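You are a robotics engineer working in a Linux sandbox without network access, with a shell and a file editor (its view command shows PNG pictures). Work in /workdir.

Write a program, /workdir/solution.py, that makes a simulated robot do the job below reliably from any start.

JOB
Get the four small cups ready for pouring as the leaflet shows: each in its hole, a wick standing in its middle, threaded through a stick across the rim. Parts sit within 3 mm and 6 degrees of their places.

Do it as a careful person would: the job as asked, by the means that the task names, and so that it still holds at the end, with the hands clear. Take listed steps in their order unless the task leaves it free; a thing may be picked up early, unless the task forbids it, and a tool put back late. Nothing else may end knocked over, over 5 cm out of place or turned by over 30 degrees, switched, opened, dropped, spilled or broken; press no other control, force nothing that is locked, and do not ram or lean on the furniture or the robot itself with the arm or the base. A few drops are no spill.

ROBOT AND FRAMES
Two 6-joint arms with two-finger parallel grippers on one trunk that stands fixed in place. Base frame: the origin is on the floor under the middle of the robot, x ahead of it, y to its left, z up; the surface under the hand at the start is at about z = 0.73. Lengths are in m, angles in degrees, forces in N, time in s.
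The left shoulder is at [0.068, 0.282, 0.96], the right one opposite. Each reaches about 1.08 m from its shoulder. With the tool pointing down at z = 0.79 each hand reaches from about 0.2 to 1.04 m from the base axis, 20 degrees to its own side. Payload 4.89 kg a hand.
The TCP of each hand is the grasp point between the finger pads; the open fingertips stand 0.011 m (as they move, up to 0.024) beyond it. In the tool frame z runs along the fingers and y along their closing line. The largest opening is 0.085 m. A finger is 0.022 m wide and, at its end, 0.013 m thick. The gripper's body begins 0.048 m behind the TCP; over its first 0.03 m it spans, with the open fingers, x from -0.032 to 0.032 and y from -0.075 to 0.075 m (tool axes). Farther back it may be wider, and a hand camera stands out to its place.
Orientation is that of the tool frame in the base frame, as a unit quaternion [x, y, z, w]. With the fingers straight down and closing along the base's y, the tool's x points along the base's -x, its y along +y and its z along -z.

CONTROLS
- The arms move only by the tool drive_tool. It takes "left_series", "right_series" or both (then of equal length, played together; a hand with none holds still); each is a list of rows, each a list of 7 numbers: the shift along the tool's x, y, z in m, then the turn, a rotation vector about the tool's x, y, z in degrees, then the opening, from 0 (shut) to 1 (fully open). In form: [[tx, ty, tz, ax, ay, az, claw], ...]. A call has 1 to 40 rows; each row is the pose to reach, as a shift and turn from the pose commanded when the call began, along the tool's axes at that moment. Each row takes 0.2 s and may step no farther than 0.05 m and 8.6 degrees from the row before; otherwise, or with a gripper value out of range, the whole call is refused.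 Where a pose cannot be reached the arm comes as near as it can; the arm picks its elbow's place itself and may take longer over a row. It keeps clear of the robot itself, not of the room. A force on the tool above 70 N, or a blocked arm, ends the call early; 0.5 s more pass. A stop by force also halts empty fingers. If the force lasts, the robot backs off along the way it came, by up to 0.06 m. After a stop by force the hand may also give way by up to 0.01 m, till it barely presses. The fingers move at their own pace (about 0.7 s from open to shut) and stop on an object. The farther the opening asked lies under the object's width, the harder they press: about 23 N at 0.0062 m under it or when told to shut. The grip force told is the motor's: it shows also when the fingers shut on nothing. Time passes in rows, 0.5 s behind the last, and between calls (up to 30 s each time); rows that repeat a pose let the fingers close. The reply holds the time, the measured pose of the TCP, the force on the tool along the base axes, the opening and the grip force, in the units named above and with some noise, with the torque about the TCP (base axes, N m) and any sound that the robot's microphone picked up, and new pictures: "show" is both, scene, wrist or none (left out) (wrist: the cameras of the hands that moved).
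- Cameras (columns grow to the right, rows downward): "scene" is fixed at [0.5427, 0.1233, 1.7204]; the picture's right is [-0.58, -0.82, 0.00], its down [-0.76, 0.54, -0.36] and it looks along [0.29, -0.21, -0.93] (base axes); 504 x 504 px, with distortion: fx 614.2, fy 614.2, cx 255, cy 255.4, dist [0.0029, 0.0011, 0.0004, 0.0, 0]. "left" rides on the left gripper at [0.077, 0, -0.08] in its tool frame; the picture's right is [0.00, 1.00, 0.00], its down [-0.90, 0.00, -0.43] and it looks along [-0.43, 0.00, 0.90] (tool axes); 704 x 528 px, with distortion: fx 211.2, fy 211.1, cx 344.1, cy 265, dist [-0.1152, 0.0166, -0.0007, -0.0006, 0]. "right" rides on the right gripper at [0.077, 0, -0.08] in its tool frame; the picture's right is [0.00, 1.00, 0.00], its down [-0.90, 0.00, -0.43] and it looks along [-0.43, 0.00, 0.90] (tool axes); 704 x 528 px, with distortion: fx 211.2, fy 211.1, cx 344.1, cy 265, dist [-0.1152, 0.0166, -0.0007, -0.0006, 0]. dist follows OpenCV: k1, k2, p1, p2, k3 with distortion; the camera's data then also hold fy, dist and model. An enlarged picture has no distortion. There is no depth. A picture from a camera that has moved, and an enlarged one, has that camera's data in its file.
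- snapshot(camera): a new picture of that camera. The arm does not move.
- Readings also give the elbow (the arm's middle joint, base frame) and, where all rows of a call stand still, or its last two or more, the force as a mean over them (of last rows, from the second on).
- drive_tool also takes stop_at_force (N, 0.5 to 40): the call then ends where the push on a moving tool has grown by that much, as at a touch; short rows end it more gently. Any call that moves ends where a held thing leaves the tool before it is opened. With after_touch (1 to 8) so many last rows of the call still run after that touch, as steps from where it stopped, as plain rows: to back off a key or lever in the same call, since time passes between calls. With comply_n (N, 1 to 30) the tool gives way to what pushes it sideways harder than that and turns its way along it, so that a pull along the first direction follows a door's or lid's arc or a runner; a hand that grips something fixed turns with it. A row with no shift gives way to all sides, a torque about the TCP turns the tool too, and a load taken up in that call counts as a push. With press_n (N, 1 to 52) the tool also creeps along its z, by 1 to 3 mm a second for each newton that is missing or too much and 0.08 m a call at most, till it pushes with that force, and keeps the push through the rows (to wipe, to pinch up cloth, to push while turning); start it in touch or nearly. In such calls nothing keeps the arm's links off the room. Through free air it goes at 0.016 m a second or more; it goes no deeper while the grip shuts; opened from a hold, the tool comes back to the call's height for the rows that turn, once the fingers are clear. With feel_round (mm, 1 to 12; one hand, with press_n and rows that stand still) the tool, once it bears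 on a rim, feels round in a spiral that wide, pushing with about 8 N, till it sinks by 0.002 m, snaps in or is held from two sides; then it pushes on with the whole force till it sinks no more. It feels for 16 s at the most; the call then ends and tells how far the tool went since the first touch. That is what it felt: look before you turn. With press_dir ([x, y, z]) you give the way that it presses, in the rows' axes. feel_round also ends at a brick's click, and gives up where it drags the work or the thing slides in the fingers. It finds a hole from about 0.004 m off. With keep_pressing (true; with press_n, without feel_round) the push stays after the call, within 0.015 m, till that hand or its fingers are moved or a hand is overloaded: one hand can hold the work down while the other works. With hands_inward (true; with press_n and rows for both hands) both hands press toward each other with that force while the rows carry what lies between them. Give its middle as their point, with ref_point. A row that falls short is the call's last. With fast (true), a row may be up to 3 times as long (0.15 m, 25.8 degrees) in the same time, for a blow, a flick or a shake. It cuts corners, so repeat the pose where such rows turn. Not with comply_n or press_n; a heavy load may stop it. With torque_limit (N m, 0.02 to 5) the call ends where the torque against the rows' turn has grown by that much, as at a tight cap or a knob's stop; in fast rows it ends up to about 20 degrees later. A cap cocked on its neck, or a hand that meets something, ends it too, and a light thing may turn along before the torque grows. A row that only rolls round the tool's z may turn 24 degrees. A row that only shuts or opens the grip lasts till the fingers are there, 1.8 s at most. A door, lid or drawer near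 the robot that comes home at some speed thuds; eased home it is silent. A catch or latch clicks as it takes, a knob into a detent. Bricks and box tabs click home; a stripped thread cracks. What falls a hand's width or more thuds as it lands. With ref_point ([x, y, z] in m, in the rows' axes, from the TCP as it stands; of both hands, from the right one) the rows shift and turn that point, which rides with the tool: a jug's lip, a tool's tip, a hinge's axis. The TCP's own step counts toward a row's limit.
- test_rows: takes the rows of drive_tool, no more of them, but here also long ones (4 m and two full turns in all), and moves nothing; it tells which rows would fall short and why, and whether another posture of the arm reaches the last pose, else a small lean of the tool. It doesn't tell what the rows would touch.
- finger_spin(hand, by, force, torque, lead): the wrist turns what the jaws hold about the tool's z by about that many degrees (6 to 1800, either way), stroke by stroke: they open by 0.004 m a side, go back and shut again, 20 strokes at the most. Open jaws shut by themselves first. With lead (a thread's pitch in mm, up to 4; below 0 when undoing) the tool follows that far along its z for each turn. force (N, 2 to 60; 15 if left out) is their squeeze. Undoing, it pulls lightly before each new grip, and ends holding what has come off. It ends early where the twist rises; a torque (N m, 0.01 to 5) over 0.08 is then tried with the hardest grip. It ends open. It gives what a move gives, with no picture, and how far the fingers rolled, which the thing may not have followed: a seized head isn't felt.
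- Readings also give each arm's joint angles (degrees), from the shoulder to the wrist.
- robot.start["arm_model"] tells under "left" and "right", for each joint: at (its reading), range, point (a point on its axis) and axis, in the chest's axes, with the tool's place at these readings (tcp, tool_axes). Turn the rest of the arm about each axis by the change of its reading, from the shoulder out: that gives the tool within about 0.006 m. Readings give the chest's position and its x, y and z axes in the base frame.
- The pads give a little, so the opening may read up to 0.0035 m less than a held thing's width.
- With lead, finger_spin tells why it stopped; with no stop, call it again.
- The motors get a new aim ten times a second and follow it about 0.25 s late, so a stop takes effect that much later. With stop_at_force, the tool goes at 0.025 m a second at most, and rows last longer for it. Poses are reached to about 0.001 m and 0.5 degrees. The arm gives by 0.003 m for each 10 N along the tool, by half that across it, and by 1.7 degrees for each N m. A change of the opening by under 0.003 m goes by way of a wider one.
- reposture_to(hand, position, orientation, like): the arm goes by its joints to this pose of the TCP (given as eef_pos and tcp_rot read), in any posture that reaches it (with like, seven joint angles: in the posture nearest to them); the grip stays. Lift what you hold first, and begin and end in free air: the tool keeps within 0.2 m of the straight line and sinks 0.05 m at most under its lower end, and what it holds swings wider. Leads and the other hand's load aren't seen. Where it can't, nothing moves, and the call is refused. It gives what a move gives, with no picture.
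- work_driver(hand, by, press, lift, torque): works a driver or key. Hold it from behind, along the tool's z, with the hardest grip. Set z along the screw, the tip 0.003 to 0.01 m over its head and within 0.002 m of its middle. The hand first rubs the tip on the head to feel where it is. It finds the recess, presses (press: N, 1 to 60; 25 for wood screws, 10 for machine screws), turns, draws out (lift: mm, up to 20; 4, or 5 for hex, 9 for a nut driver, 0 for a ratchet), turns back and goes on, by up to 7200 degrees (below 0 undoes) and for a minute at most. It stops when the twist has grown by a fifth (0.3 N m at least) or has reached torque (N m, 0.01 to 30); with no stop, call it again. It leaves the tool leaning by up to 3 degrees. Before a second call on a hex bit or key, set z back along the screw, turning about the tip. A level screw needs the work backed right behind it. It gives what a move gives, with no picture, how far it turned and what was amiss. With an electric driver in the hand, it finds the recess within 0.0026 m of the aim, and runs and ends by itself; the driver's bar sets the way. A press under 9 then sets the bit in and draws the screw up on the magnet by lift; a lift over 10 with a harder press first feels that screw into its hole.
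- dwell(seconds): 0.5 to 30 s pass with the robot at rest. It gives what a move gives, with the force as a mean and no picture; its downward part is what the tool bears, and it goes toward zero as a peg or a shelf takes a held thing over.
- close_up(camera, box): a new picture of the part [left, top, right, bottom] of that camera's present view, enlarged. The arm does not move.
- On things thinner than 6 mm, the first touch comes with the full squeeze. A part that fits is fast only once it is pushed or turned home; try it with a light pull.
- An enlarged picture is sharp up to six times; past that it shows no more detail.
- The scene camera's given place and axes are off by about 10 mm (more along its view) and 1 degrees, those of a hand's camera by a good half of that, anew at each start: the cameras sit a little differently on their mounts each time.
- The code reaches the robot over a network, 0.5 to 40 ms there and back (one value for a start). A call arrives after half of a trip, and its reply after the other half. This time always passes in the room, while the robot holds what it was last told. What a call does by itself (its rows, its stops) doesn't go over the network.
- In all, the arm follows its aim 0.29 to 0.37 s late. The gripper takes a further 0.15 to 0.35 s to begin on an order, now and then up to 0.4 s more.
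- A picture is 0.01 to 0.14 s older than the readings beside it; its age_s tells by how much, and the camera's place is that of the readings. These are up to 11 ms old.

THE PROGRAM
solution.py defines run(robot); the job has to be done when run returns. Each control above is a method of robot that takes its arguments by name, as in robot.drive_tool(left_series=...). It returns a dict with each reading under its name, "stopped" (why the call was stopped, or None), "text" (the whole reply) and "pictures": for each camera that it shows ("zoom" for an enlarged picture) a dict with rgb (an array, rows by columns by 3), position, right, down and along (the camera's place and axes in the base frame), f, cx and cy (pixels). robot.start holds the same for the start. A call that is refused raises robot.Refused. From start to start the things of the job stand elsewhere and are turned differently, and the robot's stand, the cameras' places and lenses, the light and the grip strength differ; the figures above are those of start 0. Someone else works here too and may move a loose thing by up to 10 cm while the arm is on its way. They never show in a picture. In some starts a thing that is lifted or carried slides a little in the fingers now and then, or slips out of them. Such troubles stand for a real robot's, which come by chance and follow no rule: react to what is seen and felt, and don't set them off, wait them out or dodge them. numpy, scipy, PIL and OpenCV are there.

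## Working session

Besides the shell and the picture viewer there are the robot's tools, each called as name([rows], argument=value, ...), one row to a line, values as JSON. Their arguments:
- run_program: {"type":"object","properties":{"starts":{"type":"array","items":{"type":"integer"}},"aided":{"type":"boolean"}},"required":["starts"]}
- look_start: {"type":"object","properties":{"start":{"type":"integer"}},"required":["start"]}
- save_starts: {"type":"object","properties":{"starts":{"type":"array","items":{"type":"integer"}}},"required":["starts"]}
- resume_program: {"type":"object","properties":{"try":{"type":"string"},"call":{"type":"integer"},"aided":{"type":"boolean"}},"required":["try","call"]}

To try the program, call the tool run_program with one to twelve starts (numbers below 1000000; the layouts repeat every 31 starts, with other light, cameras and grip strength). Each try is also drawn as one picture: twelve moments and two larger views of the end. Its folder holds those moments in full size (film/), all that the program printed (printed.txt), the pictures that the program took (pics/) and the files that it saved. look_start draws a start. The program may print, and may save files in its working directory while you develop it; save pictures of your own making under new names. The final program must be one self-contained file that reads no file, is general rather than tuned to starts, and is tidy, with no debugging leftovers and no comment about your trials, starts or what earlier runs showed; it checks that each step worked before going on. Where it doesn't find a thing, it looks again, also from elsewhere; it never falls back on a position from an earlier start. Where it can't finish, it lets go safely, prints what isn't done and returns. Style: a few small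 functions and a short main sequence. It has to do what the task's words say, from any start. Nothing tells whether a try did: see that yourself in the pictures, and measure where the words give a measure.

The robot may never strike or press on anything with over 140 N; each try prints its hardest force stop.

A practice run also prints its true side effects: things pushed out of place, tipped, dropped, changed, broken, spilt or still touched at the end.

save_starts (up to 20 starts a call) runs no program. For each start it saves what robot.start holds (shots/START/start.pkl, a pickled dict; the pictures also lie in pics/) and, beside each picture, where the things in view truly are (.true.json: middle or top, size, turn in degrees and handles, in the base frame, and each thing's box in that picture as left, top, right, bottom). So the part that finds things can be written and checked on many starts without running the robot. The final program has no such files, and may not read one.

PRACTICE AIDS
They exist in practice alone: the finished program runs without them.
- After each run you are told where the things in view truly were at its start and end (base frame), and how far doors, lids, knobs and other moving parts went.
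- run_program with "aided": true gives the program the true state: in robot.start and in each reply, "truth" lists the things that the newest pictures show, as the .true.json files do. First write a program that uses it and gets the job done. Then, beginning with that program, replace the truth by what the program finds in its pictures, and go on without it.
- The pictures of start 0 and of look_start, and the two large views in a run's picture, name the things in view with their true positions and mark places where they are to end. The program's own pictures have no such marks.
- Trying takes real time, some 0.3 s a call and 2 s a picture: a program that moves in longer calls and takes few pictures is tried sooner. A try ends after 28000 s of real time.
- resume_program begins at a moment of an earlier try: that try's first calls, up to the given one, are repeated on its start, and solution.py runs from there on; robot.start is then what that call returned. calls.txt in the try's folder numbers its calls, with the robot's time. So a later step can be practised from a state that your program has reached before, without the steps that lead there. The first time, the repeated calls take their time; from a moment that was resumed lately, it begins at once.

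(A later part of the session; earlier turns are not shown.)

```bash
cd /workdir; cat ev.sh; ./ev.sh 031_start1027 | cut -c1-220 | head -150
```

```text
#!/bin/bash
# only the events out of the ordinary
for r in "$@"; do echo "== $r"; grep -n "stop:\|text:\|False\|Looking\|Giving\|MOVED\|DRAG\|stock\|none\|Not done\|Error\|-> (\|^real" runs/$r/printed.txt | sed 's/ in-hand change/ ih/; s/; the commanded pose is now the//; s/stopped in row/row/' | cut -c1-175; done
== 031_start1027
3:Looking again: the left camera could not be calibrated.
22:  stock 89s views 14 call 65 missing [0, 2, 0]
30:  stock 16s views 30 call 99 missing [0, 0, 0]
34:      stop: row 10 (right hand): the held thing left the tool; the commanded pose is now th [895.2 -46.1 800.8] [-0.2, 0.1, 0.6]
51:    see  holder [58] False 0.30 (790.2 -3.7 766.9 y0.3 t0.0) err [ 3.2  1.2 -0.1] true y-90.0 t0
53:    see  holder [59, 60] False 0.27 (790.2 -3.7 766.9 y0.3 t0.0) err [ 3.2  1.2 -0.1] true y-90.0 t0
59:      stop: row 10 (right hand): the held thing left the tool; the commanded pose is now th [ 896.  -128.2  800.7] [-0.6, -0.8, 0.6]
73:      stop: row 1 (left hand): the held thing left the tool  [894.5  37.4 804.4] [-1.0, 0.0, 0.4]
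83:  => yellow cup 3 False [2.4 0.8] new
86:      stop: row 10 (right hand): the held thing left the tool; the commanded pose is now th [ 789.5 -129.2  809.9] [0.0, 0.6, 0.8]
106:  => wick 3 False [ 1.  -0.1] new
118:  => wick 3 False [-1.9  0.7] new
136:    see  blue cup [99] False 0.34 (786.1 -46.4 747.0 y30.2 t0.0) err [ 0.1  0.6 -0. ] true y96.0 t0
154:  => wick 1 False [1.3 1.3] new
163:    see  green cup [110, 111] False 0.36/0.47 (789.7 39.5 747.0 y-24.5 t0.0) err [ 1.7  1.5 -0. ] true y42.0 t0
165:  => wick 1 False [-0.7  1.4] new
166:Looking again: a thing is gone from its station.
167:    see  holder [112, 113] False 0.24 (787.3 -3.4 766.9 y0.9 t0.0) err [ 0.3  1.6 -0.1] true y-90.0 t0
169:  => orange cup 0 False [-0.7 -1.1] old
170:    see  holder [114, 115] False 0.24 (787.3 -3.4 766.9 y0.9 t0.0) err [ 0.3  1.6 -0.1] true y-90.0 t0
172:  => wick 1 False [-0.3  1. ] new
173:    see  holder [116, 117] False 0.21 (787.3 -3.4 766.9 y0.9 t0.0) err [ 0.3  1.6 -0.1] true y-90.0 t0
191:  stock 89s views 120 call 437 missing [0, 1, 0]
197:  stock 41s views 132 call 467 missing [0, 0, 0]
202:  => wick 1 False [-1.   1.7] new
212:    see  holder [152, 153] False 0.29 (790.6 -4.1 766.9 y0.3 t0.0) err [ 3.6  0.9 -0.1] true y-90.0 t0
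225:  => green cup 1 False [2.6 0.9] old
226:  => wick 1 False [1.5 1.4] new
227:  plan 1s c1.9 right wick -> (694.3 150.0 729.9 y45.1 t0.0) grip [ 0.  0. 90.] open 18 yaw/lean 15 0 -> 45 0 call 516
238:    see  holder [164] False 0.25 (787.4 -4.2 766.9 y0.9 t0.0) err [ 0.4  0.8 -0.1] true y-90.0 t0
242:  => green cup 1 False [ 1.6 -1.4] new
248:    see  holder [169] False 0.28 (787.3 -2.9 766.9 y0.9 t0.0) err [ 0.3  2.1 -0.1] true y-90.0 t0
264:  => orange cup 0 False [ 2.9 -0.4] old
265:  => wick 0 False [0.8 1.1] new
266:  plan 0s c0.5 left wick -> (694.1 230.0 729.9 y-14.9 t0.0) grip [ 0.  0. 90.] open 18 yaw/lean -29 0 -> -15 0 call 617
283:  => orange cup 0 False [2.  0.4] new
295:  => orange cup 0 False [2.6 1.2] new
298:      stop: row 10 (left hand): the held thing left the tool [789.5 119.4 812.1] [0.7, -0.1, 0.2]
308:  => orange cup 0 False [2.3 0.9] new
318:  => orange cup 0 False [3.1 1. ] new
327:      stop: row 5 (left hand): the held thing left the tool  [790.  119.4 807.6] [-1.4, 0.3, -0.1]
329:    see  holder [209, 210] False 0.27 (791.8 -4.2 766.9 y0.8 t0.0) err [ 4.8  0.8 -0.1] true y-90.0 t0
344:  => wick 0 False [2.6 3.2] new
350:    see  orange cup [220] False 0.37 (789.0 121.4 747.0 y-29.1 t0.0) err [ 0.   1.4 -0. ] true y12.0 t0
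355:  => orange cup 0 False [2.7 1.7] old
356:  => wick 0 False [-0.1  1.8] new
357:  plan 0s c0.5 left wick -> (694.1 230.0 729.9 y-14.9 t0.0) grip [ 0.  0. 90.] open 18 yaw/lean -29 0 -> -15 0 call 799
365:    MOVED before the pick
378:  => orange cup 0 False [2.8 3.1] new
384:    see  holder [237] False 0.23 (788.8 -6.7 766.9 y0.9 t0.0) err [ 1.8 -1.7 -0.1] true y-90.0 t0
385:      stop: row 4 (left hand): the held thing left the tool  [785.1 117.1 808.1] [-0.2, -0.1, 0.2]
402:  => wick 0 False [0.4 2.5] new
414:  => wick 0 False [-1.3  0.7] new
422:    see  holder [255, 256] False 0.30 (788.8 -5.0 766.9 y0.9 t0.0) err [ 1.8 -0.  -0.1] true y-90.0 t0
426:  => wick 0 False [-2.   0.3] new
438:  => wick 0 False [-1.4  1.2] new
444:    see  orange cup [264] False 0.40 (787.4 121.3 747.0 y-44.2 t0.0) err [0.4 0.3 0. ] true y-1.0 t0
450:  => wick 0 False [0.1 2.5] new
458:    see  holder [270, 271] False 0.30 (788.8 -4.8 766.9 y0.9 t0.0) err [ 1.8  0.2 -0.1] true y-90.0 t0
464:  plan 1s c2.9 right stick -> (889.9 -169.6 740.4 y30.1 t0.0) grip [ 7.6  0.  23.7] open 28 yaw/lean -114 15 -> 30 8 call 1023
471:  plan none 2s
472:Looking again: no wick is found that can be taken.
498:  stock 103s views 286 call 1083 missing [0, 1, 0]
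504:  stock 12s views 298 call 1113 missing [0, 0, 0]
510:    see  green cup [314] False 0.36 (786.7 37.8 747.0 y-30.8 t0.0) err [-0.3 -0.2 -0. ] true y48.0 t0
563:  DRAG right (946.4 -320.7 736.1 y88.7 t27.0) -> (959.4 -321.0 731.4 y88.7 t0.0) (np.float64(-1.2686906096448), array([-0., -0.,  0.])) call 1234
608:real 4837 cpu 585 clock 2393 calls 1293 pictures 364
```

```bash
cd /workdir; ./ev.sh 031_start1025 | cut -c1-220 | head -100; wc -l src/*.py
```

```text
== 031_start1025
23:  stock 24s views 9 call 63 missing [0, 0, 0]
38:      stop: row 10 (left hand): the held thing left the tool [845.9 119.3 800.4] [0.1, 0.0, 0.6]
39:      stop: row 6 (left hand): the held thing left the tool  [845.6 118.2 832.2] [0.9, 0.0, -0.6]
40:Looking again: the left hand was stopped: row 6 (left hand): the held thing left the tool measured one.
62:  stock 56s views 41 call 160 missing [0, 0, 0]
70:      stop: row 7 (left hand): the held thing left the tool  [735.3  36.6 809.2] [-0.1, -0.2, -0.2]
77:    see  blue cup [70] False 0.03 (947.1 -276.0 729.9 y0.0 t0.0) err [  5.1 -83.   -0.1] true y113.0 t0
78:Looking again: the blue cup is not where it was.
101:  stock 93s views 75 call 246 missing [0, 0, 1]
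106:  stock 13s views 95 call 271 missing [0, 0, 0]
121:      stop: row 3 (left hand): the held thing left the tool  [840.6  14.5 800.9] [0.1, 0.5, 0.3]
183:      stop: row 15 (right hand): the held thing left the tool; the commanded pose is now th [772.9  80.  891.7] [0.3, -0.9, -0.7]
184:Looking again: the right hand was stopped: row 15 (right hand): the held thing left the tool measured one.
212:  stock 5s views 153 call 480 missing [0, 0, 0]
263:      stop: row 15 (left hand): the held thing left the tool [ 754.6 -169.8  896. ] [-0.2, 0.3, -0.9]
264:Looking again: the left hand was stopped: row 15 (left hand): the held thing left the tool measured one.
294:  stock 88s views 204 call 628 missing [0, 0, 1]
299:  stock 57s views 216 call 653 missing [0, 0, 0]
343:real 2602 cpu 490 clock 1325 calls 707 pictures 245
  313 src/10_base.py
  214 src/20_view.py
  316 src/30_things.py
  147 src/40_find.py
  377 src/50_bench.py
  177 src/60_plan.py
  235 src/70_do.py
 1779 total
```

```bash
cd /workdir; sed -n 1,175p runs/031_start1027/printed.txt | cut -c1-190
```

```text
  holder 0.32 (782.4 0.5 767.0 y-0.7 t0.0)
  cal left (787.0 -2.0 768.5 y0.7 t0.0) 0.26 [-1.4  4.   5.3] [ 0.4  0.  -1. ]
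Looking again: the left camera could not be calibrated.
  holder 0.34 (782.0 -0.5 767.0 y-0.8 t0.0)
  cal left (787.2 -2.6 767.3 y0.9 t0.0) 0.27 [-1.3  3.2  6.4] [ 0.3 -0.1 -1.2]
  cal right (786.5 -4.5 766.9 y0.2 t0.0) 0.57 [-3.3 -0.8 12.5] [-0.1 -0.3 -0.3]
  level Holder 0.36 (786.4 -4.8 766.9 y0.1 t0.0)
  level Board 0.33 (834.6 -19.7 738.9 y0.1 t0.0)
  level Leaflet 0.49 (1021.7 13.7 732.9 y-2.4 t0.0)
    found orange cup (893.6 -46.5 740.2 y0.0 t2.1) err [-0.4  0.   1.1] true y0.0 t0
    found green cup (893.7 120.2 738.9 y-0.0 t0.6) err [-1.   0.  -0.1] true y40.0 t0
    found blue cup (894.0 -129.6 739.5 y-0.0 t0.3) err [-0.9  0.3  0.5] true y80.0 t0
    found yellow cup (893.7 36.2 739.8 y-0.0 t0.4) err [-1.1 -0.8  0.8] true y120.0 t0
    found stick (784.0 -330.2 739.1 y42.3 t12.2) err [ 0.  -0.2  0.1] true y-138.0 t12
    found stick (724.1 -245.5 739.7 y67.8 t16.4) err [ 0.1 -0.5  0.7] true y-113.0 t17
    found stick (941.7 -207.8 739.2 y1.1 t10.1) err [-0.3  0.2 -0.8] true y-179.0 t10
    found stick (944.7 -321.6 735.8 y88.9 t29.9) err [-1.3 -0.6 -1.2] true y89.0 t37
    found wick (897.7 197.6 738.8 y0.0 t1.5) err [-1.4  1.8 -0.2] true y0.0 t0
    found wick (853.7 245.5 739.4 y0.0 t0.9) err [-2.4  1.2  0.3] true y0.0 t0
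    see  wick [26, 27] True 0.08/0.82 (898.2 198.0 742.9 y0.0 t0.4) err [-0.5  1.1  3.9] true y0.0 t0
    see  wick [28, 29] True 0.78 (855.2 245.9 742.1 y0.0 t0.5) err [-0.4  1.   3.1] true y0.0 t0
  stock 89s views 14 call 65 missing [0, 2, 0]
  level Holder 0.25 (785.8 -4.5 766.9 y0.1 t0.0)
  level Board 0.40 (834.6 -19.4 738.9 y0.1 t0.0)
  level Leaflet 0.43 (1021.8 14.5 732.9 y-2.3 t0.0)
    found wick (768.0 245.6 739.1 y-0.0 t0.8) err [-2.   1.2  0.1] true y0.0 t0
    found wick (812.4 197.6 738.6 y0.0 t1.0) err [-1.   1.3 -0.4] true y0.0 t0
    see  wick [42, 43] True 0.26/0.86 (769.4 245.9 742.0 y0.0 t0.5) err [-0.2  1.   3. ] true y0.0 t0
    see  wick [44, 45] True 0.84 (812.1 198.2 742.5 y0.0 t0.5) err [-0.5  1.2  3.5] true y0.0 t0
  stock 16s views 30 call 99 missing [0, 0, 0]
    see  orange cup [46, 47] True 0.78 (895.0 -46.3 738.7 y0.0 t0.1) err [ 0.   0.7 -0.3] true y0.0 t0
  plan 0s c1.1 right orange cup -> 0 grip [ 0.  0. 62.] open 73 yaw/lean 30 10 -> 30 10 call 104
    see  orange cup [48] True 0.75 (895.2 -45.9 738.9 y-0.0 t0.0) err [ 0.2  1.1 -0.1] true y0.0 t0
      stop: stopped in row 10 (right hand): the held thing left the tool; the commanded pose is now th [895.2 -46.1 800.8] [-0.2, 0.1, 0.6]
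    picked w54.7 f0.9 vs plan [0.3 0.2 0.1]
    see held orange cup [49] True 0.74 (895.2 -46.8 855.5 y30.3 t0.4) err [-0.   1.2  0.5] true y1.0 t0 in-hand change [-0.5  0.7 -0.8] [ 0.1 -0.3 -0.3] w54.7
    see held orange cup [50] True 0.76 (785.7 121.2 776.4 y30.3 t0.4) err [-0.1  1.1 -0.6] true y1.0 t0 in-hand change [ 0.  -0.1  0.6] [0.  0.3 0. ] w54.7
    see  holder [50] True 0.55 (787.3 -4.6 766.9 y0.3 t0.0) err [ 0.3  0.4 -0.1] true y-90.0 t0
    release at [ 0.1  1.4 -1.1] no touch call 119
    see  holder [51, 52] True 0.50 (787.0 -5.0 766.9 y0.1 t0.0) err [-0.1 -0.  -0.1] true y-90.0 t0
    see  orange cup [51, 52] True 0.56/0.72 (786.6 120.6 746.9 y30.2 t0.0) err [-0.4 -0.4 -0.1] true y1.0 t0
  => orange cup 0 True [-0.1  1.2] new
    see  green cup [53, 54] True 0.58 (894.8 119.6 743.2 y0.1 t1.0) err [-0.5 -0.   4.2] true y40.0 t0
  plan 0s c0.9 left green cup -> 1 grip [ 0.  0. 62.] open 73 yaw/lean -30 0 -> -30 0 call 130
    see  green cup [55] True 0.78 (895.9 120.1 743.2 y-0.0 t0.0) err [0.9 0.1 4.2] true y40.0 t0
    picked w54.7 f1.0 vs plan [ 0.1 -0.3  0.8]
    see held green cup [56] True 0.78 (895.2 121.4 855.8 y-29.6 t0.8) err [1.5 0.7 3.8] true y41.0 t1 in-hand change [-1.3 -0.1 -0. ] [ 0.8  0.1 -0.3] w54.7
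    see held green cup [57] True 0.77 (786.9 35.8 777.7 y-29.9 t0.4) err [1.1 0.9 3.7] true y40.0 t0 in-hand change [ 0.  -0.1  0.1] [ 0.2  0.1 -0.2] w54.7
    see  holder [57] True 0.35 (790.2 -3.7 766.9 y0.3 t0.0) err [ 3.2  1.2 -0.1] true y-90.0 t0
    see held green cup [58] True 0.77 (790.6 38.2 776.6 y-30.0 t0.3) err [1.6 0.1 3.6] true y40.0 t0 in-hand change [-0.  0. -0.] [-0.1 -0.   0.1] w54.7
    see  holder [58] False 0.30 (790.2 -3.7 766.9 y0.3 t0.0) err [ 3.2  1.2 -0.1] true y-90.0 t0
    release at [0.5 1.  2.9] touch call 148
    see  holder [59, 60] False 0.27 (790.2 -3.7 766.9 y0.3 t0.0) err [ 3.2  1.2 -0.1] true y-90.0 t0
    see  green cup [59, 60] True 0.43/0.54 (788.5 38.1 747.0 y-29.6 t0.0) err [ 1.5  0.1 -0. ] true y42.0 t0
  => green cup 1 True [-1.5  0.4] new
    see  blue cup [61, 62] True 0.74 (895.2 -129.3 738.9 y0.0 t0.2) err [ 0.2 -0.2 -0.1] true y80.0 t0
  plan 0s c0.6 right blue cup -> 2 grip [ 0.  0. 62.] open 73 yaw/lean 15 0 -> 30 0 call 159
    see  blue cup [63] True 0.74 (895.2 -128.9 738.9 y0.0 t0.0) err [ 0.2  0.1 -0.1] true y80.0 t0
      stop: stopped in row 10 (right hand): the held thing left the tool; the commanded pose is now th [ 896.  -128.2  800.7] [-0.6, -0.8, 0.6]
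    picked w54.5 f1.2 vs plan [ 1.   0.  -0.1]
    see held blue cup [64] True 0.74 (894.6 -127.7 858.0 y14.6 t0.8) err [ 1.2  1.3 -1. ] true y80.0 t0 in-hand change [-1.7  0.3  0.6] [ 0.4 -0.8  0.4] w54.5
    see held blue cup [65] True 0.72 (790.1 -45.2 777.4 y30.5 t0.3) err [ 1.   0.9 -0.6] true y96.0 t1 in-hand change [-0.1 -0.3  0.1] [ 0.3  0.  -0.3] w54.5
    see  holder [65] True 0.47 (786.4 -4.7 766.9 y0.2 t0.0) err [-0.6  0.3 -0.1] true y-90.0 t0
    see held blue cup [66] True 0.73 (784.5 -46.5 777.7 y30.4 t0.9) err [ 0.   1.5 -0.3] true y96.0 t1 in-hand change [ 1.1  0.3 -0.5] [-0.4  0.6  0.1] w54.5
    see  holder [66] True 0.39 (786.6 -4.5 766.9 y0.2 t0.0) err [-0.4  0.5 -0.1] true y-90.0 t0
    release at [-1.  -0.  -2.4] touch call 180
    see  holder [67, 68] True 0.53 (786.8 -4.7 766.9 y0.1 t0.0) err [-0.2  0.3 -0.1] true y-90.0 t0
    see  blue cup [67, 68] True 0.57/0.60 (786.1 -46.4 747.0 y30.2 t0.0) err [ 0.1  0.6 -0. ] true y96.0 t0
  => blue cup 2 True [-0.9 -0.1] new
    see  yellow cup [69, 70] True 0.71 (895.0 37.0 742.8 y-0.0 t0.3) err [-0.   0.2  3.8] true y120.0 t0
  plan 0s c0.9 left yellow cup -> 3 grip [ 0.  0. 62.] open 73 yaw/lean -30 10 -> -30 10 call 191
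    see  yellow cup [71] True 0.75 (895.6 37.5 742.8 y-0.0 t0.0) err [0.6 0.5 3.8] true y120.0 t0
      stop: stopped in row 1 (left hand): the held thing left the tool; the commanded pose is now the  [894.5  37.4 804.4] [-1.0, 0.0, 0.4]
    picked w54.1 f0.9 vs plan [-0.6  0.2 -0.4]
    see held yellow cup [72] True 0.73 (897.9 37.8 854.0 y-29.8 t0.2) err [0.  0.8 5. ] true y121.0 t0 in-hand change [0.1 1.1 1.4] [ 0.2 -0.  -0.2] w54.1
    see held yellow cup [73] True 0.80 (788.2 -124.5 777.9 y-29.4 t0.6) err [0.3 1.2 3.9] true y121.0 t1 in-hand change [-0.   0.   0.7] [-0.1  0.3 -0.3] w54.1
    see  holder [73] True 0.33 (788.0 -6.1 766.9 y0.2 t0.0) err [ 1.  -1.1 -0.1] true y-90.0 t0
    see held yellow cup [74] True 0.79 (787.7 -130.4 777.1 y-29.6 t0.3) err [0.7 0.7 4.1] true y121.0 t0 in-hand change [ 0.  -0.1 -0.1] [ 0.  -0.  -0.3] w54.1
    see  holder [74] True 0.36 (788.7 -4.2 766.9 y0.2 t0.0) err [ 1.7  0.8 -0.1] true y-90.0 t0
    release at [ 0.3 -0.6  1.6] touch call 217
    see  holder [75, 76] True 0.45 (784.8 -5.1 766.9 y0.8 t0.0) err [-2.2 -0.1 -0.1] true y-90.0 t0
    see  yellow cup [75, 76] True 0.49/0.58 (789.0 -128.8 747.1 y-29.7 t0.0) err [1.  1.2 0.1] true y123.0 t0
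  => yellow cup 3 False [2.4 0.8] new
  plan 0s c1.1 right yellow cup -> 3 grip [ 0.  0. 62.] open 73 yaw/lean 30 0 -> 31 0 call 223
    see  yellow cup [77] True 0.65 (788.3 -128.7 747.1 y-29.7 t0.0) err [0.3 1.3 0.1] true y123.0 t0
      stop: stopped in row 10 (right hand): the held thing left the tool; the commanded pose is now th [ 789.5 -129.2  809.9] [0.0, 0.6, 0.8]
    picked w54.9 f1.7 vs plan [0.2 0.1 0.8]
    see held yellow cup [78] True 0.72 (789.0 -129.4 855.5 y29.2 t0.2) err [ 1.   1.7 -0.5] true y123.0 t0 in-hand change [-0.1  0.7  0.9] [0.3 0.1 1.1] w54.9
    see held yellow cup [79] True 0.72 (786.6 -129.6 776.7 y29.1 t0.3) err [ 0.7  1.6 -1.3] true y124.0 t0 in-hand change [ 0.2 -0.1  0.1] [0.  0.2 1.7] w54.9
    see  holder [79] True 0.61 (785.7 -4.3 766.9 y0.5 t0.0) err [-1.3  0.7 -0.1] true y-90.0 t0
    release at [ 0.   0.2 -2.2] no touch call 240
    see  holder [80, 81] True 0.69 (786.6 -4.6 766.9 y0.2 t0.0) err [-0.4  0.4 -0.1] true y-90.0 t0
    see  yellow cup [80, 81] True 0.52/0.58 (786.2 -129.5 747.0 y22.4 t0.0) err [0.2 0.5 0. ] true y126.0 t0
  => yellow cup 3 True [-0.9 -0.3] new
  plan 0s c0.9 left wick -> 3 grip [ 0.  0. 90.] open 18 yaw/lean -15 10 -> -30 10 call 246
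    see  wick [82] True 0.84 (898.3 198.6 742.9 y0.0 t0.0) err [-0.7  1.6  3.9] true y0.0 t0
    picked w2.3 f36.4 vs plan [-1.1 -0.1  0.2]
    see held wick [83] True 0.85 (901.4 197.3 855.6 y-15.0 t0.3) err [-0.3  1.2  3.6] true y1.0 t0 in-hand change [-0.5  0.8  0. ] [0.1 0.3 0. ] w2.3
    see held wick [84] True 0.85 (785.8 -128.4 818.5 y-29.9 t0.2) err [-0.2  1.5  3.5] true y-12.0 t0 in-hand change [ 0.2 -0.   0.1] [-0.1 -0.   0.1] w2.3
    see  yellow cup [84] True 0.55 (787.3 -129.6 747.0 y22.4 t0.0) err [1.3 0.4 0. ] true y126.0 t0
    release at [ 0.2 -0.4  3.9] touch call 267
    see  holder [85, 86] True 0.40 (784.5 -5.0 766.9 y0.9 t0.0) err [-2.5 -0.  -0.1] true y-90.0 t0
    see  yellow cup [85, 86] True 0.44/0.51 (786.3 -131.1 747.0 y22.4 t0.0) err [ 0.3 -1.1  0. ] true y126.0 t0
    see  wick [85, 86] True 0.69 (787.5 -129.6 752.0 y-29.6 t0.0) err [-0.5  1.4  0. ] true y-11.0 t0
  => yellow cup 3 True [-0.1 -1.6] old
  => wick 3 False [ 1.  -0.1] new
  plan 0s c0.8 right wick -> 3 grip [ 0.  0. 90.] open 18 yaw/lean 15 0 -> 16 0 call 273
    see  wick [87] True 0.86 (787.9 -130.0 752.0 y-29.6 t0.0) err [-0.1  1.   0. ] true y-11.0 t0
    picked w2.2 f37.4 vs plan [ 0.4  0.3 -0.8]
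    see held wick [88] True 0.89 (786.5 -129.3 856.9 y15.4 t1.1) err [ 1.2  1.  -0.1] true y-11.0 t0 in-hand change [-0.1  0.4  0.5] [0.3 1.  0.1] w2.2
    see held wick [89] True 0.88 (786.5 -130.3 817.4 y15.8 t0.3) err [ 1.8  0.8 -0.6] true y-11.0 t1 in-hand change [-0.1 -0.   0.4] [0.  0.4 0.1] w2.2
    see  yellow cup [89] True 0.60 (786.4 -128.9 747.0 y22.4 t0.0) err [0.4 1.1 0. ] true y126.0 t0
    release at [-0.9  0.  -0.7] touch call 291
    see  holder [90, 91] True 0.68 (786.4 -4.9 766.9 y0.2 t0.0) err [-0.6  0.1 -0.1] true y-90.0 t0
    see  yellow cup [90, 91] True 0.53/0.59 (785.9 -129.2 747.0 y11.8 t0.0) err [-0.1  0.8  0. ] true y126.0 t0
    see  wick [90, 91] True 0.64 (784.9 -128.7 752.0 y15.7 t0.0) err [-0.1  0.3  0. ] true y-10.0 t0
  => yellow cup 3 True [-0.9  0.2] old
  => wick 3 False [-1.9  0.7] new
  plan 0s c0.8 right wick -> 3 grip [ 0.  0. 90.] open 18 yaw/lean 16 0 -> 15 0 call 297
    see  wick [92] True 0.86 (785.2 -128.7 752.0 y15.7 t0.0) err [0.2 0.3 0. ] true y-10.0 t0
    picked w2.3 f36.7 vs plan [-0.4 -0.  -0.4]
    see held wick [93] True 0.89 (784.2 -126.3 856.4 y15.7 t1.1) err [ 1.   1.1 -0.6] true y-11.0 t0 in-hand change [-0.4  0.4  0.4] [0.2 1.1 0.1] w2.3
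    see held wick [94] True 0.89 (786.8 -129.6 817.3 y15.1 t0.6) err [ 1.3  1.5 -0.7] true y-11.0 t1 in-hand change [ 0.1 -0.   0.2] [0.  0.6 0.2] w2.3
    see  yellow cup [94] True 0.60 (785.7 -129.1 747.0 y11.8 t0.0) err [-0.3  0.9  0. ] true y126.0 t0
    release at [ 0.2  0.1 -0.6] touch call 316
    see  holder [95, 96] True 0.72 (786.5 -4.7 766.9 y0.2 t0.0) err [-0.5  0.3 -0.1] true y-90.0 t0
    see  yellow cup [95, 96] True 0.57/0.63 (786.1 -129.2 747.0 y4.6 t0.0) err [0.1 0.8 0. ] true y126.0 t0
    see  wick [95, 96] True 0.69 (786.5 -129.1 752.0 y15.4 t0.0) err [-0.5  0.9  0. ] true y-10.0 t0
  => yellow cup 3 True [-0.9  0. ] old
  => wick 3 True [-0.4  0.1] new
  plan 0s c0.5 left wick -> 2 grip [ 0.  0. 90.] open 18 yaw/lean -15 0 -> -30 0 call 322
    see  wick [97] True 0.81 (856.4 246.3 742.1 y-0.0 t0.0) err [0.4 1.3 3.1] true y0.0 t0
    picked w2.4 f36.0 vs plan [-0.   0.4 -0.2]
    see held wick [98] True 0.86 (855.3 248.6 858.7 y-15.0 t0.6) err [-0.   0.9  3.7] true y2.0 t0 in-hand change [-1.   0.9 -0.7] [ 0.5 -0.6  0.1] w2.4
    see held wick [99] True 0.83 (787.0 -46.4 816.2 y-29.6 t0.3) err [0.1 1.4 3.2] true y-12.0 t1 in-hand change [-0.3 -0.   0.3] [-0.1  0.2  0.1] w2.4
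    see  blue cup [99] False 0.34 (786.1 -46.4 747.0 y30.2 t0.0) err [ 0.1  0.6 -0. ] true y96.0 t0
    release at [-0.5  0.3  3.3] touch call 347
    see  holder [100, 101] True 0.35 (786.1 -5.3 766.9 y0.9 t0.0) err [-0.9 -0.4 -0.1] true y-90.0 t0
    see  blue cup [100, 101] True 0.46/0.54 (786.8 -46.0 747.0 y30.2 t0.0) err [0.8 1.  0. ] true y96.0 t0
    see  wick [100, 101] True 0.68 (785.9 -46.1 752.0 y-29.7 t0.0) err [-0.1  0.9  0. ] true y-11.0 t0
  => blue cup 2 True [0.  0.8] old
  => wick 2 True [-0.9  0.8] new
  plan 0s c0.4 left wick -> 1 grip [ 0.  0. 90.] open 18 yaw/lean -15 0 -> -29 0 call 353
    see  wick [102] True 0.88 (770.3 246.2 742.0 y-0.0 t0.0) err [0.3 1.2 3. ] true y0.0 t0
    picked w2.3 f37.0 vs plan [ 0.8  0.2 -0.3]
    see held wick [103] True 0.88 (769.4 247.4 857.5 y-15.0 t0.7) err [-0.   1.8  3.5] true y1.0 t0 in-hand change [-1.   0.9 -0.5] [ 0.5 -0.7  0.1] w2.3
    see held wick [104] True 0.85 (786.9 38.3 817.8 y-28.9 t0.7) err [0.9 0.7 2.8] true y-11.0 t1 in-hand change [-0.4  0.1  0.5] [-0.3  0.3  0. ] w2.3
    see  green cup [104] True 0.45 (789.5 38.9 747.0 y-29.6 t0.0) err [ 2.5  0.9 -0. ] true y42.0 t0
    release at [1.5 0.3 2.9] touch call 367
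    see  holder [105, 106] True 0.38 (787.4 -4.2 766.9 y0.9 t0.0) err [ 0.4  0.8 -0.1] true y-90.0 t0
    see  green cup [105, 106] True 0.42/0.54 (788.4 37.7 747.0 y-24.5 t0.0) err [ 0.4 -0.3 -0. ] true y42.0 t0
    see  wick [105, 106] True 0.70 (788.1 38.5 752.0 y-29.0 t0.0) err [ 0.1  1.5 -0. ] true y-11.0 t0
  => green cup 1 True [1.7 0.4] old
  => wick 1 False [1.3 1.3] new
  plan 0s c0.7 left wick -> 1 grip [ 0.  0. 90.] open 18 yaw/lean -29 0 -> -29 0 call 373
    see  wick [107] True 0.87 (789.3 38.0 752.0 y-29.0 t0.0) err [ 1.3  1.  -0. ] true y-11.0 t0
    picked w2.8 f37.0 vs plan [-0.7  0.1  0.1]
    see held wick [108] True 0.86 (789.4 39.9 860.0 y-29.0 t0.7) err [1.  0.4 0. ] true y-11.0 t0 in-hand change [-1.8  1.  -0.8] [ 0.3 -0.8  0. ] w2.8
    see held wick [109] True 0.90 (788.2 35.9 816.9 y-29.0 t0.1) err [ 1.3  0.8 -0.1] true y-11.0 t1 in-hand change [-0.5  0.   0.1] [-0.1 -0.   0. ] w2.8
    see  green cup [109] True 0.58 (789.7 39.5 747.0 y-24.5 t0.0) err [ 1.7  1.5 -0. ] true y42.0 t0
    release at [ 0.1 -0.5  0.4] touch call 388
    see  holder [110, 111] True 0.34 (787.3 -3.4 766.9 y0.9 t0.0) err [ 0.3  1.6 -0.1] true y-90.0 t0
    see  green cup [110, 111] False 0.36/0.47 (789.7 39.5 747.0 y-24.5 t0.0) err [ 1.7  1.5 -0. ] true y42.0 t0
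    see  wick [110, 111] True 0.51/0.66 (785.4 39.5 752.9 y-29.0 t0.8) err [0.  1.5 0.9] true y-11.0 t0
  => wick 1 False [-0.7  1.4] new
Looking again: a thing is gone from its station.
    see  holder [112, 113] False 0.24 (787.3 -3.4 766.9 y0.9 t0.0) err [ 0.3  1.6 -0.1] true y-90.0 t0
    see  orange cup [112, 113] True 0.38/0.55 (783.4 119.1 754.0 y33.7 t2.9) err [-2.4 -1.   7. ] true y1.0 t0
  => orange cup 0 False [-0.7 -1.1] old
    see  holder [114, 115] False 0.24 (787.3 -3.4 766.9 y0.9 t0.0) err [ 0.3  1.6 -0.1] true y-90.0 t0
    see  wick [114, 115] True 0.64 (786.3 39.2 752.0 y-29.0 t0.0) err [ 0.3  1.2 -0. ] true y-11.0 t0
  => wick 1 False [-0.3  1. ] new
    see  holder [116, 117] False 0.21 (787.3 -3.4 766.9 y0.9 t0.0) err [ 0.3  1.6 -0.1] true y-90.0 t0
    see  blue cup [116, 117] True 0.41/0.48 (787.1 -45.9 747.0 y30.2 t0.0) err [1.1 1.1 0. ] true y96.0 t0
    see  wick [116, 117] True 0.67 (785.9 -46.2 752.0 y-29.7 t0.0) err [-0.1  0.8  0. ] true y-11.0 t0
```

```bash
cd /workdir; cat src/50_bench.py
```

```text
# ---------------------------------------------------------------- the bench

KINDS = (Cup, Wick, Stick)
CUP_ORDER = ("orange", "green", "blue", "yellow")
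SURFACE_AT_START = 0.73
FREE_AIR = 0.127
ROOM_TO_THE_RIGHT = 0.64
SEARCH_SPOTS = ((0.76, 0.0), (0.8, -0.12), (0.7, 0.12), (0.62, -0.05), (0.85, 0.2))
SWEEP_OFFSETS = ((0, 0), (-0.11, 0.02), (0.04, 0.05), (-0.05, -0.06))


class Bench:
    """What is known of the table and the things on it. A station holds the things that are settled at one hole."""

    def __init__(self, robot):
        self.hands = [Hand(robot, side) for side in ("left", "right")]
        self.holder, self.board, self.leaflet = Holder(), Board(), Leaflet()
        self.loose, self.stations = [], [{} for _ in CUP_ORDER]
        self.at_work, self.sweep_offsets, self.failed_grips = None, itertools.cycle(SWEEP_OFFSETS), []

    @property
    def table(self):
        return SURFACE_AT_START if self.holder.pose is None else self.holder.position[2] - Holder.height - Board.height

    @property
    def things(self):
        return self.loose + [thing for station in self.stations for thing in station.values()]

    def lacking(self, kind):
        """The stations that still lack a kind of thing."""
        return [index for index, station in enumerate(self.stations) if kind not in station]

    def place_for(self, kind, index):
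        """Where a kind of thing belongs at a station, given what stands there already."""
        place = self.holder.pose @ Holder.holes[index] @ shift(z=kind.rise - Holder.hole_depth)
        if kind is Wick:
            place[:2, 3] = (place[:2, 3] + self.stations[index][Cup].position[:2]) / 2
        if kind is Stick:
            place[:2, 3] = apply(self.stations[index][Wick].pose, Wick.length * UP)[:2]
        return place

    def near(self, index):
        """The loose things at a station."""
        return [thing for thing in self.loose if apart(shift(*thing.middle), self.place_for(Cup, index)) < 0.03]

    def missing(self, kind):
        """How many things of a kind are not accounted for."""
        return len(self.stations) - sum(isinstance(thing, kind) for thing in self.things)

    def grips(self, thing):
        """The grips for a thing, cheapest first; each failure makes a grip dearer, so that another is tried."""
        return sorted((grip._replace(cost=grip.cost + 0.5 * sum(grip.tool is other.tool for other in self.failed_grips))
                       for grip in thing.grips), key=lambda grip: grip.cost)

    def over_ground(self, points):
        return min(points[:, 2].min() - self.table, self.board.clearance(points).min())

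    def room(self, tool, width, spared):
        """How much room the gripper has at a pose and on its way out of it. Fingertips may graze the ground."""
        points = apply(tool, gripper_points(width))
        ground = min(self.over_ground(points + 0.004 * UP), 0.004 + 4 * self.over_ground(points))
        if ground <= 0:
            return ground
        swept = (points + np.outer([0, 0.012, 0.03, 0.06], way_out(tool))[:, None]).reshape(-1, 3)
        swept = swept[swept[:, 2] < self.table + FREE_AIR]
        near = [thing for thing in self.things if thing not in spared and apart(thing.pose, tool) < 0.2]
        return min(ground, self.leaflet.clearance(points).min() - 0.004,
                   *(thing.clearance(swept).min(initial=1.0) for thing in [self.holder, *near]))

    def raised(self, tool, outline, direction=None):
        """A tool pose drawn back until an outline that rides on it hangs in the free air above all things."""
        direction = way_out(tool) if direction is None else direction
        lack = self.table + FREE_AIR - (outline @ tool[2, :3] + tool[2, 3]).min()
        return shift(*direction * max(lack, 0) / direction[2]) @ tool

    def leaflet_gap(self, hand, tool):
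        return 1.0 if self.leaflet.pose is None else self.leaflet.clearance(apply(tool, hand.outline)).min()

    def withdraw(self, hand, direction=None):
        """Take a hand up into the free air, gently at first."""
        direction = way_out(hand.commanded) if direction is None else direction
        top = self.raised(hand.commanded, hand.outline, direction)
        way = straight_way(hand.commanded, top, 0.008)
        hand.move(*way[:6], top)

    def travel(self, hand, goal, width=None):
        """Take a hand through the free air to a pose, once the other hand is out of the way."""
        if self.at_work not in (None, hand):
            self.park(self.at_work)
        self.at_work, start = hand, self.raised(hand.commanded, hand.outline)
        way = [self.raised(pose, hand.outline, UP) for pose in straight_way(start, goal, 0.038)]
        way = [shift(x=-1.3 * max(0.015 - self.leaflet_gap(hand, pose), 0)) @ pose for pose in way[:-1]]
        hand.move(start, *way, goal, width=width)

    def park(self, hand):
        self.at_work = None
        self.travel(hand, shift(*PARKING * [1, hand.sign, 1]) @ tool_frame())
        self.at_work = None

    def go_and_look(self, hand, target, distance, points, yaw=0.0, pitch=0.0):
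        """A view of points from a pose that shows a target clear of the fingers, swung forward as need be."""
        for swing in np.arange(pitch, 50, 4):
            tool = tool_frame(yaw, swing)
            sight = (tool @ turn(y=-12))[:3, 2]
            tool = placed(tool, target - distance * sight - (tool @ CAMERA_MOUNT)[:3, 3])
            tool = self.raised(tool, hand.outline, -sight)
            if hand.reaches(tool) and self.leaflet_gap(hand, tool) > 0.015:
                self.travel(hand, tool)
                return hand.photograph(points)
        raise Setback(f"the {hand.side} hand finds no place to look from")

    def screened(self, view, thing):
        """The view without what other things hide of a thing."""
        view = copy.copy(view)
        if view.hand.load not in (None, thing):
            view.hide(apply(view.tool @ view.hand.load_in_tool, view.hand.load.hull), 0.002)
        for other in self.things:
            if isinstance(other, Wick) or other is thing:
                continue
            if isinstance(other, Stick):
                view.hide(other.body - 0.003 * UP, 0.002)
            elif other.clearance(thing.middle[None])[0] < 0:
                view.hide(other.body, 0.0005, other.mouth)
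            elif thing is self.holder or (np.linalg.norm(other.middle - view.eye)
                                          < np.linalg.norm(thing.middle - view.eye)):
                view.hide(other.body, 0.001)
        return view


# ---------------------------------------------------------------- looking round

def find_holder(bench, hand, spot):
    """Look for the holder about a spot on the table."""
    area = Area((*spot, SURFACE_AT_START + Board.height + Holder.height), (0.2, 0.35), 0.002)
    view = bench.go_and_look(hand, area.centre, 0.36, area.centre + block(0.16, 0.32, 0, 0))
    starts = match_outline(view, PaleHolder(), area, yaws(-90, 90, 3), 3)
    share, pose = best_fit(PaleHolder(), starts, [view], 0.006, slack=(0.02, 0.02, 0.02, 0.03, 0.03, 0.3))
    if share < 0.25:
        raise Setback("the holder is not seen")
    bench.holder.pose = shift(*view.onto_level(pose[:3, 3], area.centre[2])) @ turn(z=heading(pose[:3, 0]))
    bench.hands[1].wall = bench.holder.position[1] - ROOM_TO_THE_RIGHT


def calibrate_camera(bench, hand):
    """Calibrate a hand's camera on the holder, seen from several sides."""
    holder, target = bench.holder, bench.holder.position + [0, hand.sign * 0.04, 0]
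    frame = target + block(0.06, 0.15, 0, 0)
    views = [bench.go_and_look(hand, target, distance, frame, hand.sign * yaw, pitch)
             for distance, yaw, pitch in ((0.22, -60, 10), (0.22, 0, 30), (0.22, 45, -10), (0.33, 0, 0))]
    pose = calibrate(hand, holder, views)
    hand.calibrated = support(holder, pose, views)[0] > 0.27
    if not hand.calibrated:
        hand.mount_error = np.eye(4)
        raise Setback(f"the {hand.side} camera could not be calibrated")
    holder.pose = pose


def get_bearings(bench):
    """Find the holder and calibrate both cameras on it; start over from elsewhere if that fails."""
    bench.park(bench.hands[1])
    for spot in SEARCH_SPOTS:
        try:
            find_holder(bench, bench.hands[0], spot)
            for hand in bench.hands:
                calibrate_camera(bench, hand)
            return
        except Setback as setback:
            print(f"Looking again: {setback}.")
    raise Setback("the holder was not found")


def sweep(bench, hand, offset):
    """Six views of the hand's half of the table: from above on the way out, slanting ones on the way back."""
    middle, views = np.r_[bench.holder.position[:2] + np.multiply(offset, [1, hand.sign]), bench.table], []
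    for ahead, pitch, order in ((0.06, 0, 1), (0.16, 26, -1)):
        for aside in (0.05, 0.2, 0.35)[::order]:
            target = middle + [ahead, hand.sign * aside, 0]
            views.append(bench.go_and_look(hand, target, 0.31, target + block(0.19, 0.2, 0, 0), 0, pitch))
    return views


def find_fixtures(bench, views, area):
    """Find the holder, the board and the leaflet anew in the views of a sweep, and tell whether all are known."""
    behind = Area(area.centre + [0.18, 0, 0], (0.14, area.half[1]), area.step)
    for thing, lookouts, where in ((bench.holder, views[:6:3], area.raised(Board.height + Holder.height)),
                                   (bench.board, views[:6:3], area.raised(Board.height)),
                                   (bench.leaflet, views[8::3], behind.raised(0.003))):
        share, pose = find_level(thing, lookouts, views, where)
        if share > 0.25 and (thing.pose is None or apart(pose, thing.pose) > 0.002):
            thing.pose = pose
    return bench.board.pose is not None and bench.leaflet.pose is not None


def find_fallen_wicks(bench, views, area):
    """The wicks that have come to rest in any attitude. The print of the leaflet is left out of account."""
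    views, found = [copy.copy(view) for view in views], []
    for view in views:
        view.hide(bench.leaflet.body, 0.004)
    for starts in guess_fallen_wicks(views, area, [thing for thing in bench.things if not isinstance(thing, Cup)]):
        wick = Wick(starts[0])
        screened = [bench.screened(view, wick) for view in views]
        share, pose = best_fit(wick, starts, screened, 0.003)
        if share > 0.57 and support(Tab(), pose, screened)[0] > 0.3 and pose[2, 3] < bench.holder.position[2] + 0.012:
            found.append((share, pose))
    return distinct(Wick, found, 0)


def take_stock(bench, views, area):
    """Add to the loose things what the views of a sweep show of those that are missing."""
    for colour in CUP_ORDER:
        if not any(isinstance(thing, Cup) and thing.colour == colour for thing in bench.things):
            admit(bench, find_cup(colour, views, area))
    if bench.missing(Stick):
        admit(bench, find_sticks(bench, views, area))
    if bench.missing(Wick):
        admit(bench, find_wicks(views, area))
    if bench.missing(Wick):
        admit(bench, find_fallen_wicks(bench, views, area))


def admit(bench, things):
    """Add things that a sweep shows, unless they are known already. A wick is so thin that it takes a close look."""
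    for thing in things:
        if bench.missing(type(thing)) and not any(coincide(thing, other) for other in bench.things):
            bench.loose.append(thing)
            let_rest(bench, thing)
            if isinstance(thing, Wick):
                try:
                    examine(bench, min(bench.hands, key=lambda hand: -hand.sign * thing.position[1]), thing)
                except Setback:
                    bench.loose.remove(thing)


def survey(bench):
    """Check the stations and find all other things anew; look again from elsewhere while something is missing."""
    stations = range(len(CUP_ORDER))
    bench.loose = [thing for index in stations for thing in bench.near(index)]
    for index in stations:
        if bench.stations[index] or bench.near(index):
            inspect(bench, bench.at_work, index)
    area = Area(np.r_[bench.holder.position[:2] + [0.09, -0.09], bench.table], (0.24, 0.5), 0.001)
    for offset in itertools.islice(bench.sweep_offsets, 3):
        hands = sorted(bench.hands, key=lambda hand: hand is not bench.at_work)
        first, second = (sweep(bench, hand, offset) for hand in hands)
        views = first[:3] + second[:3] + first[3:] + second[3:]
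        if find_fixtures(bench, views, area):
            take_stock(bench, views, area)
            if not any(map(bench.missing, KINDS)):
                break
    if bench.board.pose is None or bench.leaflet.pose is None:
        raise Setback("the board or the leaflet was not found")
    for index in stations:
        if not all(thing.examined for thing in bench.near(index)):
            inspect(bench, bench.at_work, index)


def bedded(bench, stick):
    """The pose in which a stick would rest on the table, the board and its rails."""
    underside = apply(stick.pose, Stick.underside)
    heights, top = np.full(len(underside), bench.table), bench.board.position[2]
    for rise, level in ((Board.height, top - 0.001), (Board.rail_size[-1], top + 0.001)):
        heights += rise * (bench.board.clearance(underside * [1, 1, 0] + level * UP) < 0)
    terms = np.insert(underside[:, :2] - underside[:, :2].mean(axis=0), 2, 1, axis=1)
    *slopes, height = linprog(UP, -terms, -heights, bounds=(None, None)).x
    normal = unit(UP - [*slopes, 0])
    level = nudged(stick.pose, np.r_[0, 0, 0, np.cross(stick.pose[:3, 2], normal)])
    return placed(level, np.r_[stick.position[:2], height + normal[2] * Stick.thickness / 2])


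def let_rest(bench, thing):
    """Take out of a measured pose the small tilt and gap that a thing at rest on the ground cannot have."""
    axis = thing.pose[:3, 2]
    if isinstance(thing, Stick):
        rest = bedded(bench, thing)
        if angle_between(axis, rest[:3, 2]) < 7 and abs(rest[2, 3] - thing.position[2]) < 0.003:
            thing.pose = rest
        return
    thing.pose = shift(*thing.position) @ (np.eye(4) if angle_between(axis, UP) < 3 else pointing(axis))
    gap = bench.over_ground(thing.body)
    if abs(gap) < 0.003:
        thing.pose = shift(z=-gap) @ thing.pose


def surroundings(points, margin):
    return (points[:, None] + block(margin, margin, 0, 0)).reshape(-1, 3)


def look_closely(bench, hand, points, yaw=None, pitch=8.0):
    """Two near views of some points, from their left and from their right."""
    middle = points.mean(axis=0)
    yaw = hand.facing(middle) if yaw is None else yaw
    across = 0.04 * turn(z=yaw)[:3, 1]
    nearer = 1 if (hand.pose[:3, 3] - middle) @ across > 0 else -1
    return [bench.go_and_look(hand, middle + side * across, 0.19, surroundings(points, 0.02), yaw, pitch)
            for side in (nearer, -nearer)]


def measure(bench, thing, views, starts, slack):
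    """The best fit of a thing to what the views show of it, as (support, pose)."""
    return best_fit(thing, starts, [bench.screened(view, thing) for view in views], 0.003, thing.plain, slack=slack)


def relocate(bench, thing, views, slack, starts=None):
    """Measure a thing that is about where it was, or at one of some other poses, and tell whether it is there."""
    share, pose = measure(bench, thing, views, [thing.pose] if starts is None else starts, slack)
    if share > thing.doubtful:
        thing.pose = pose
    return share > thing.doubtful


def examine(bench, hand, thing, starts=None):
    """Measure a loose thing from near by. What lies in the face of the leaflet is only its print."""
    points = np.concatenate([apply(pose, thing.hull) for pose in starts or [thing.pose]])
    seen = relocate(bench, thing, look_closely(bench, hand, points), thing.slack, starts or thing.jolted)
    if not seen or bench.leaflet.clearance(thing.middle[None])[0] < 0.004:
        raise Setback(f"the {thing.name} is not where it was")
    let_rest(bench, thing)
    thing.examined = True


def allow_for_dent(bench, cup, views, pose):
    """Paper may keep a little of a squeeze, so narrow a cup as far as suits the views best."""
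    def share(narrowing):
        cup.narrowing = narrowing
        return measure(bench, cup, views, [pose], LEVEL)[0]

    cup.narrowing = max((1.0, 0.98, 0.96), key=share)


def relocate_at(bench, thing, views, seat):
    """Measure a thing at a station: level at its proper height, unless another pose fits the views far better."""
    level = shift(*thing.position[:2], seat[2, 3] + thing.rise) @ turn(z=heading(thing.pose[:3, 0]))
    if isinstance(thing, Cup):
        allow_for_dent(bench, thing, views, level)
    share, pose = measure(bench, thing, views, [level], LEVEL)
    if share < thing.plain:
        other = measure(bench, thing, views, thing.jolted, thing.slack)
        share, pose = other if other[0] > share + (0.15 if isinstance(thing, Cup) else 0.08) else (share, pose)
    if share > thing.doubtful:
        thing.pose = pose
    return share > thing.doubtful


def sits_right(bench, thing, index, tolerance):
    """Whether a measured thing is in its place at a station."""
    station, seat = bench.stations[index], bench.place_for(Cup, index)
    if KINDS.index(type(thing)) != len(station) or isinstance(thing, Cup) and thing.colour != CUP_ORDER[index]:
        return False
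    if isinstance(thing, Stick):
        skew = min(angle_between(thing.pose[:3, 0], sign * seat[:3, 0]) for sign in (1, -1))
    else:
        skew = angle_between(thing.pose[:3, 2], UP)
    centres = (seat, station[Cup].pose) if isinstance(thing, Wick) else (seat,)
    return (skew < 4.5 and -0.006 < thing.position[2] - seat[2, 3] - thing.rise < 0.003
            and all(apart(shift(*thing.middle), centre) < tolerance for centre in centres))


def inspect(bench, hand, index):
    """Measure all that is at a station, and tell whether all was seen. What sits right there is settled."""
    station, seat = bench.stations[index], bench.place_for(Cup, index)
    views = look_closely(bench, hand, apply(seat, block(0.035, 0.035, 0.02, 0.08)), pitch=0)
    relocate(bench, bench.holder, views, LEVEL)
    settled = list(station.values())
    bench.loose += settled
    station.clear()
    present = sorted(bench.near(index), key=lambda thing: KINDS.index(type(thing)))
    for thing in sorted(present, key=lambda thing: not isinstance(thing, Stick)):
        thing.examined = relocate_at(bench, thing, views, seat)
        if not thing.examined:
            bench.loose.remove(thing)
    for thing in present:
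        if thing.examined and sits_right(bench, thing, index, 0.0029 if thing in settled else thing.tolerance):
            bench.loose.remove(thing)
            station[type(thing)] = thing
    return all(thing.examined for thing in present)
```

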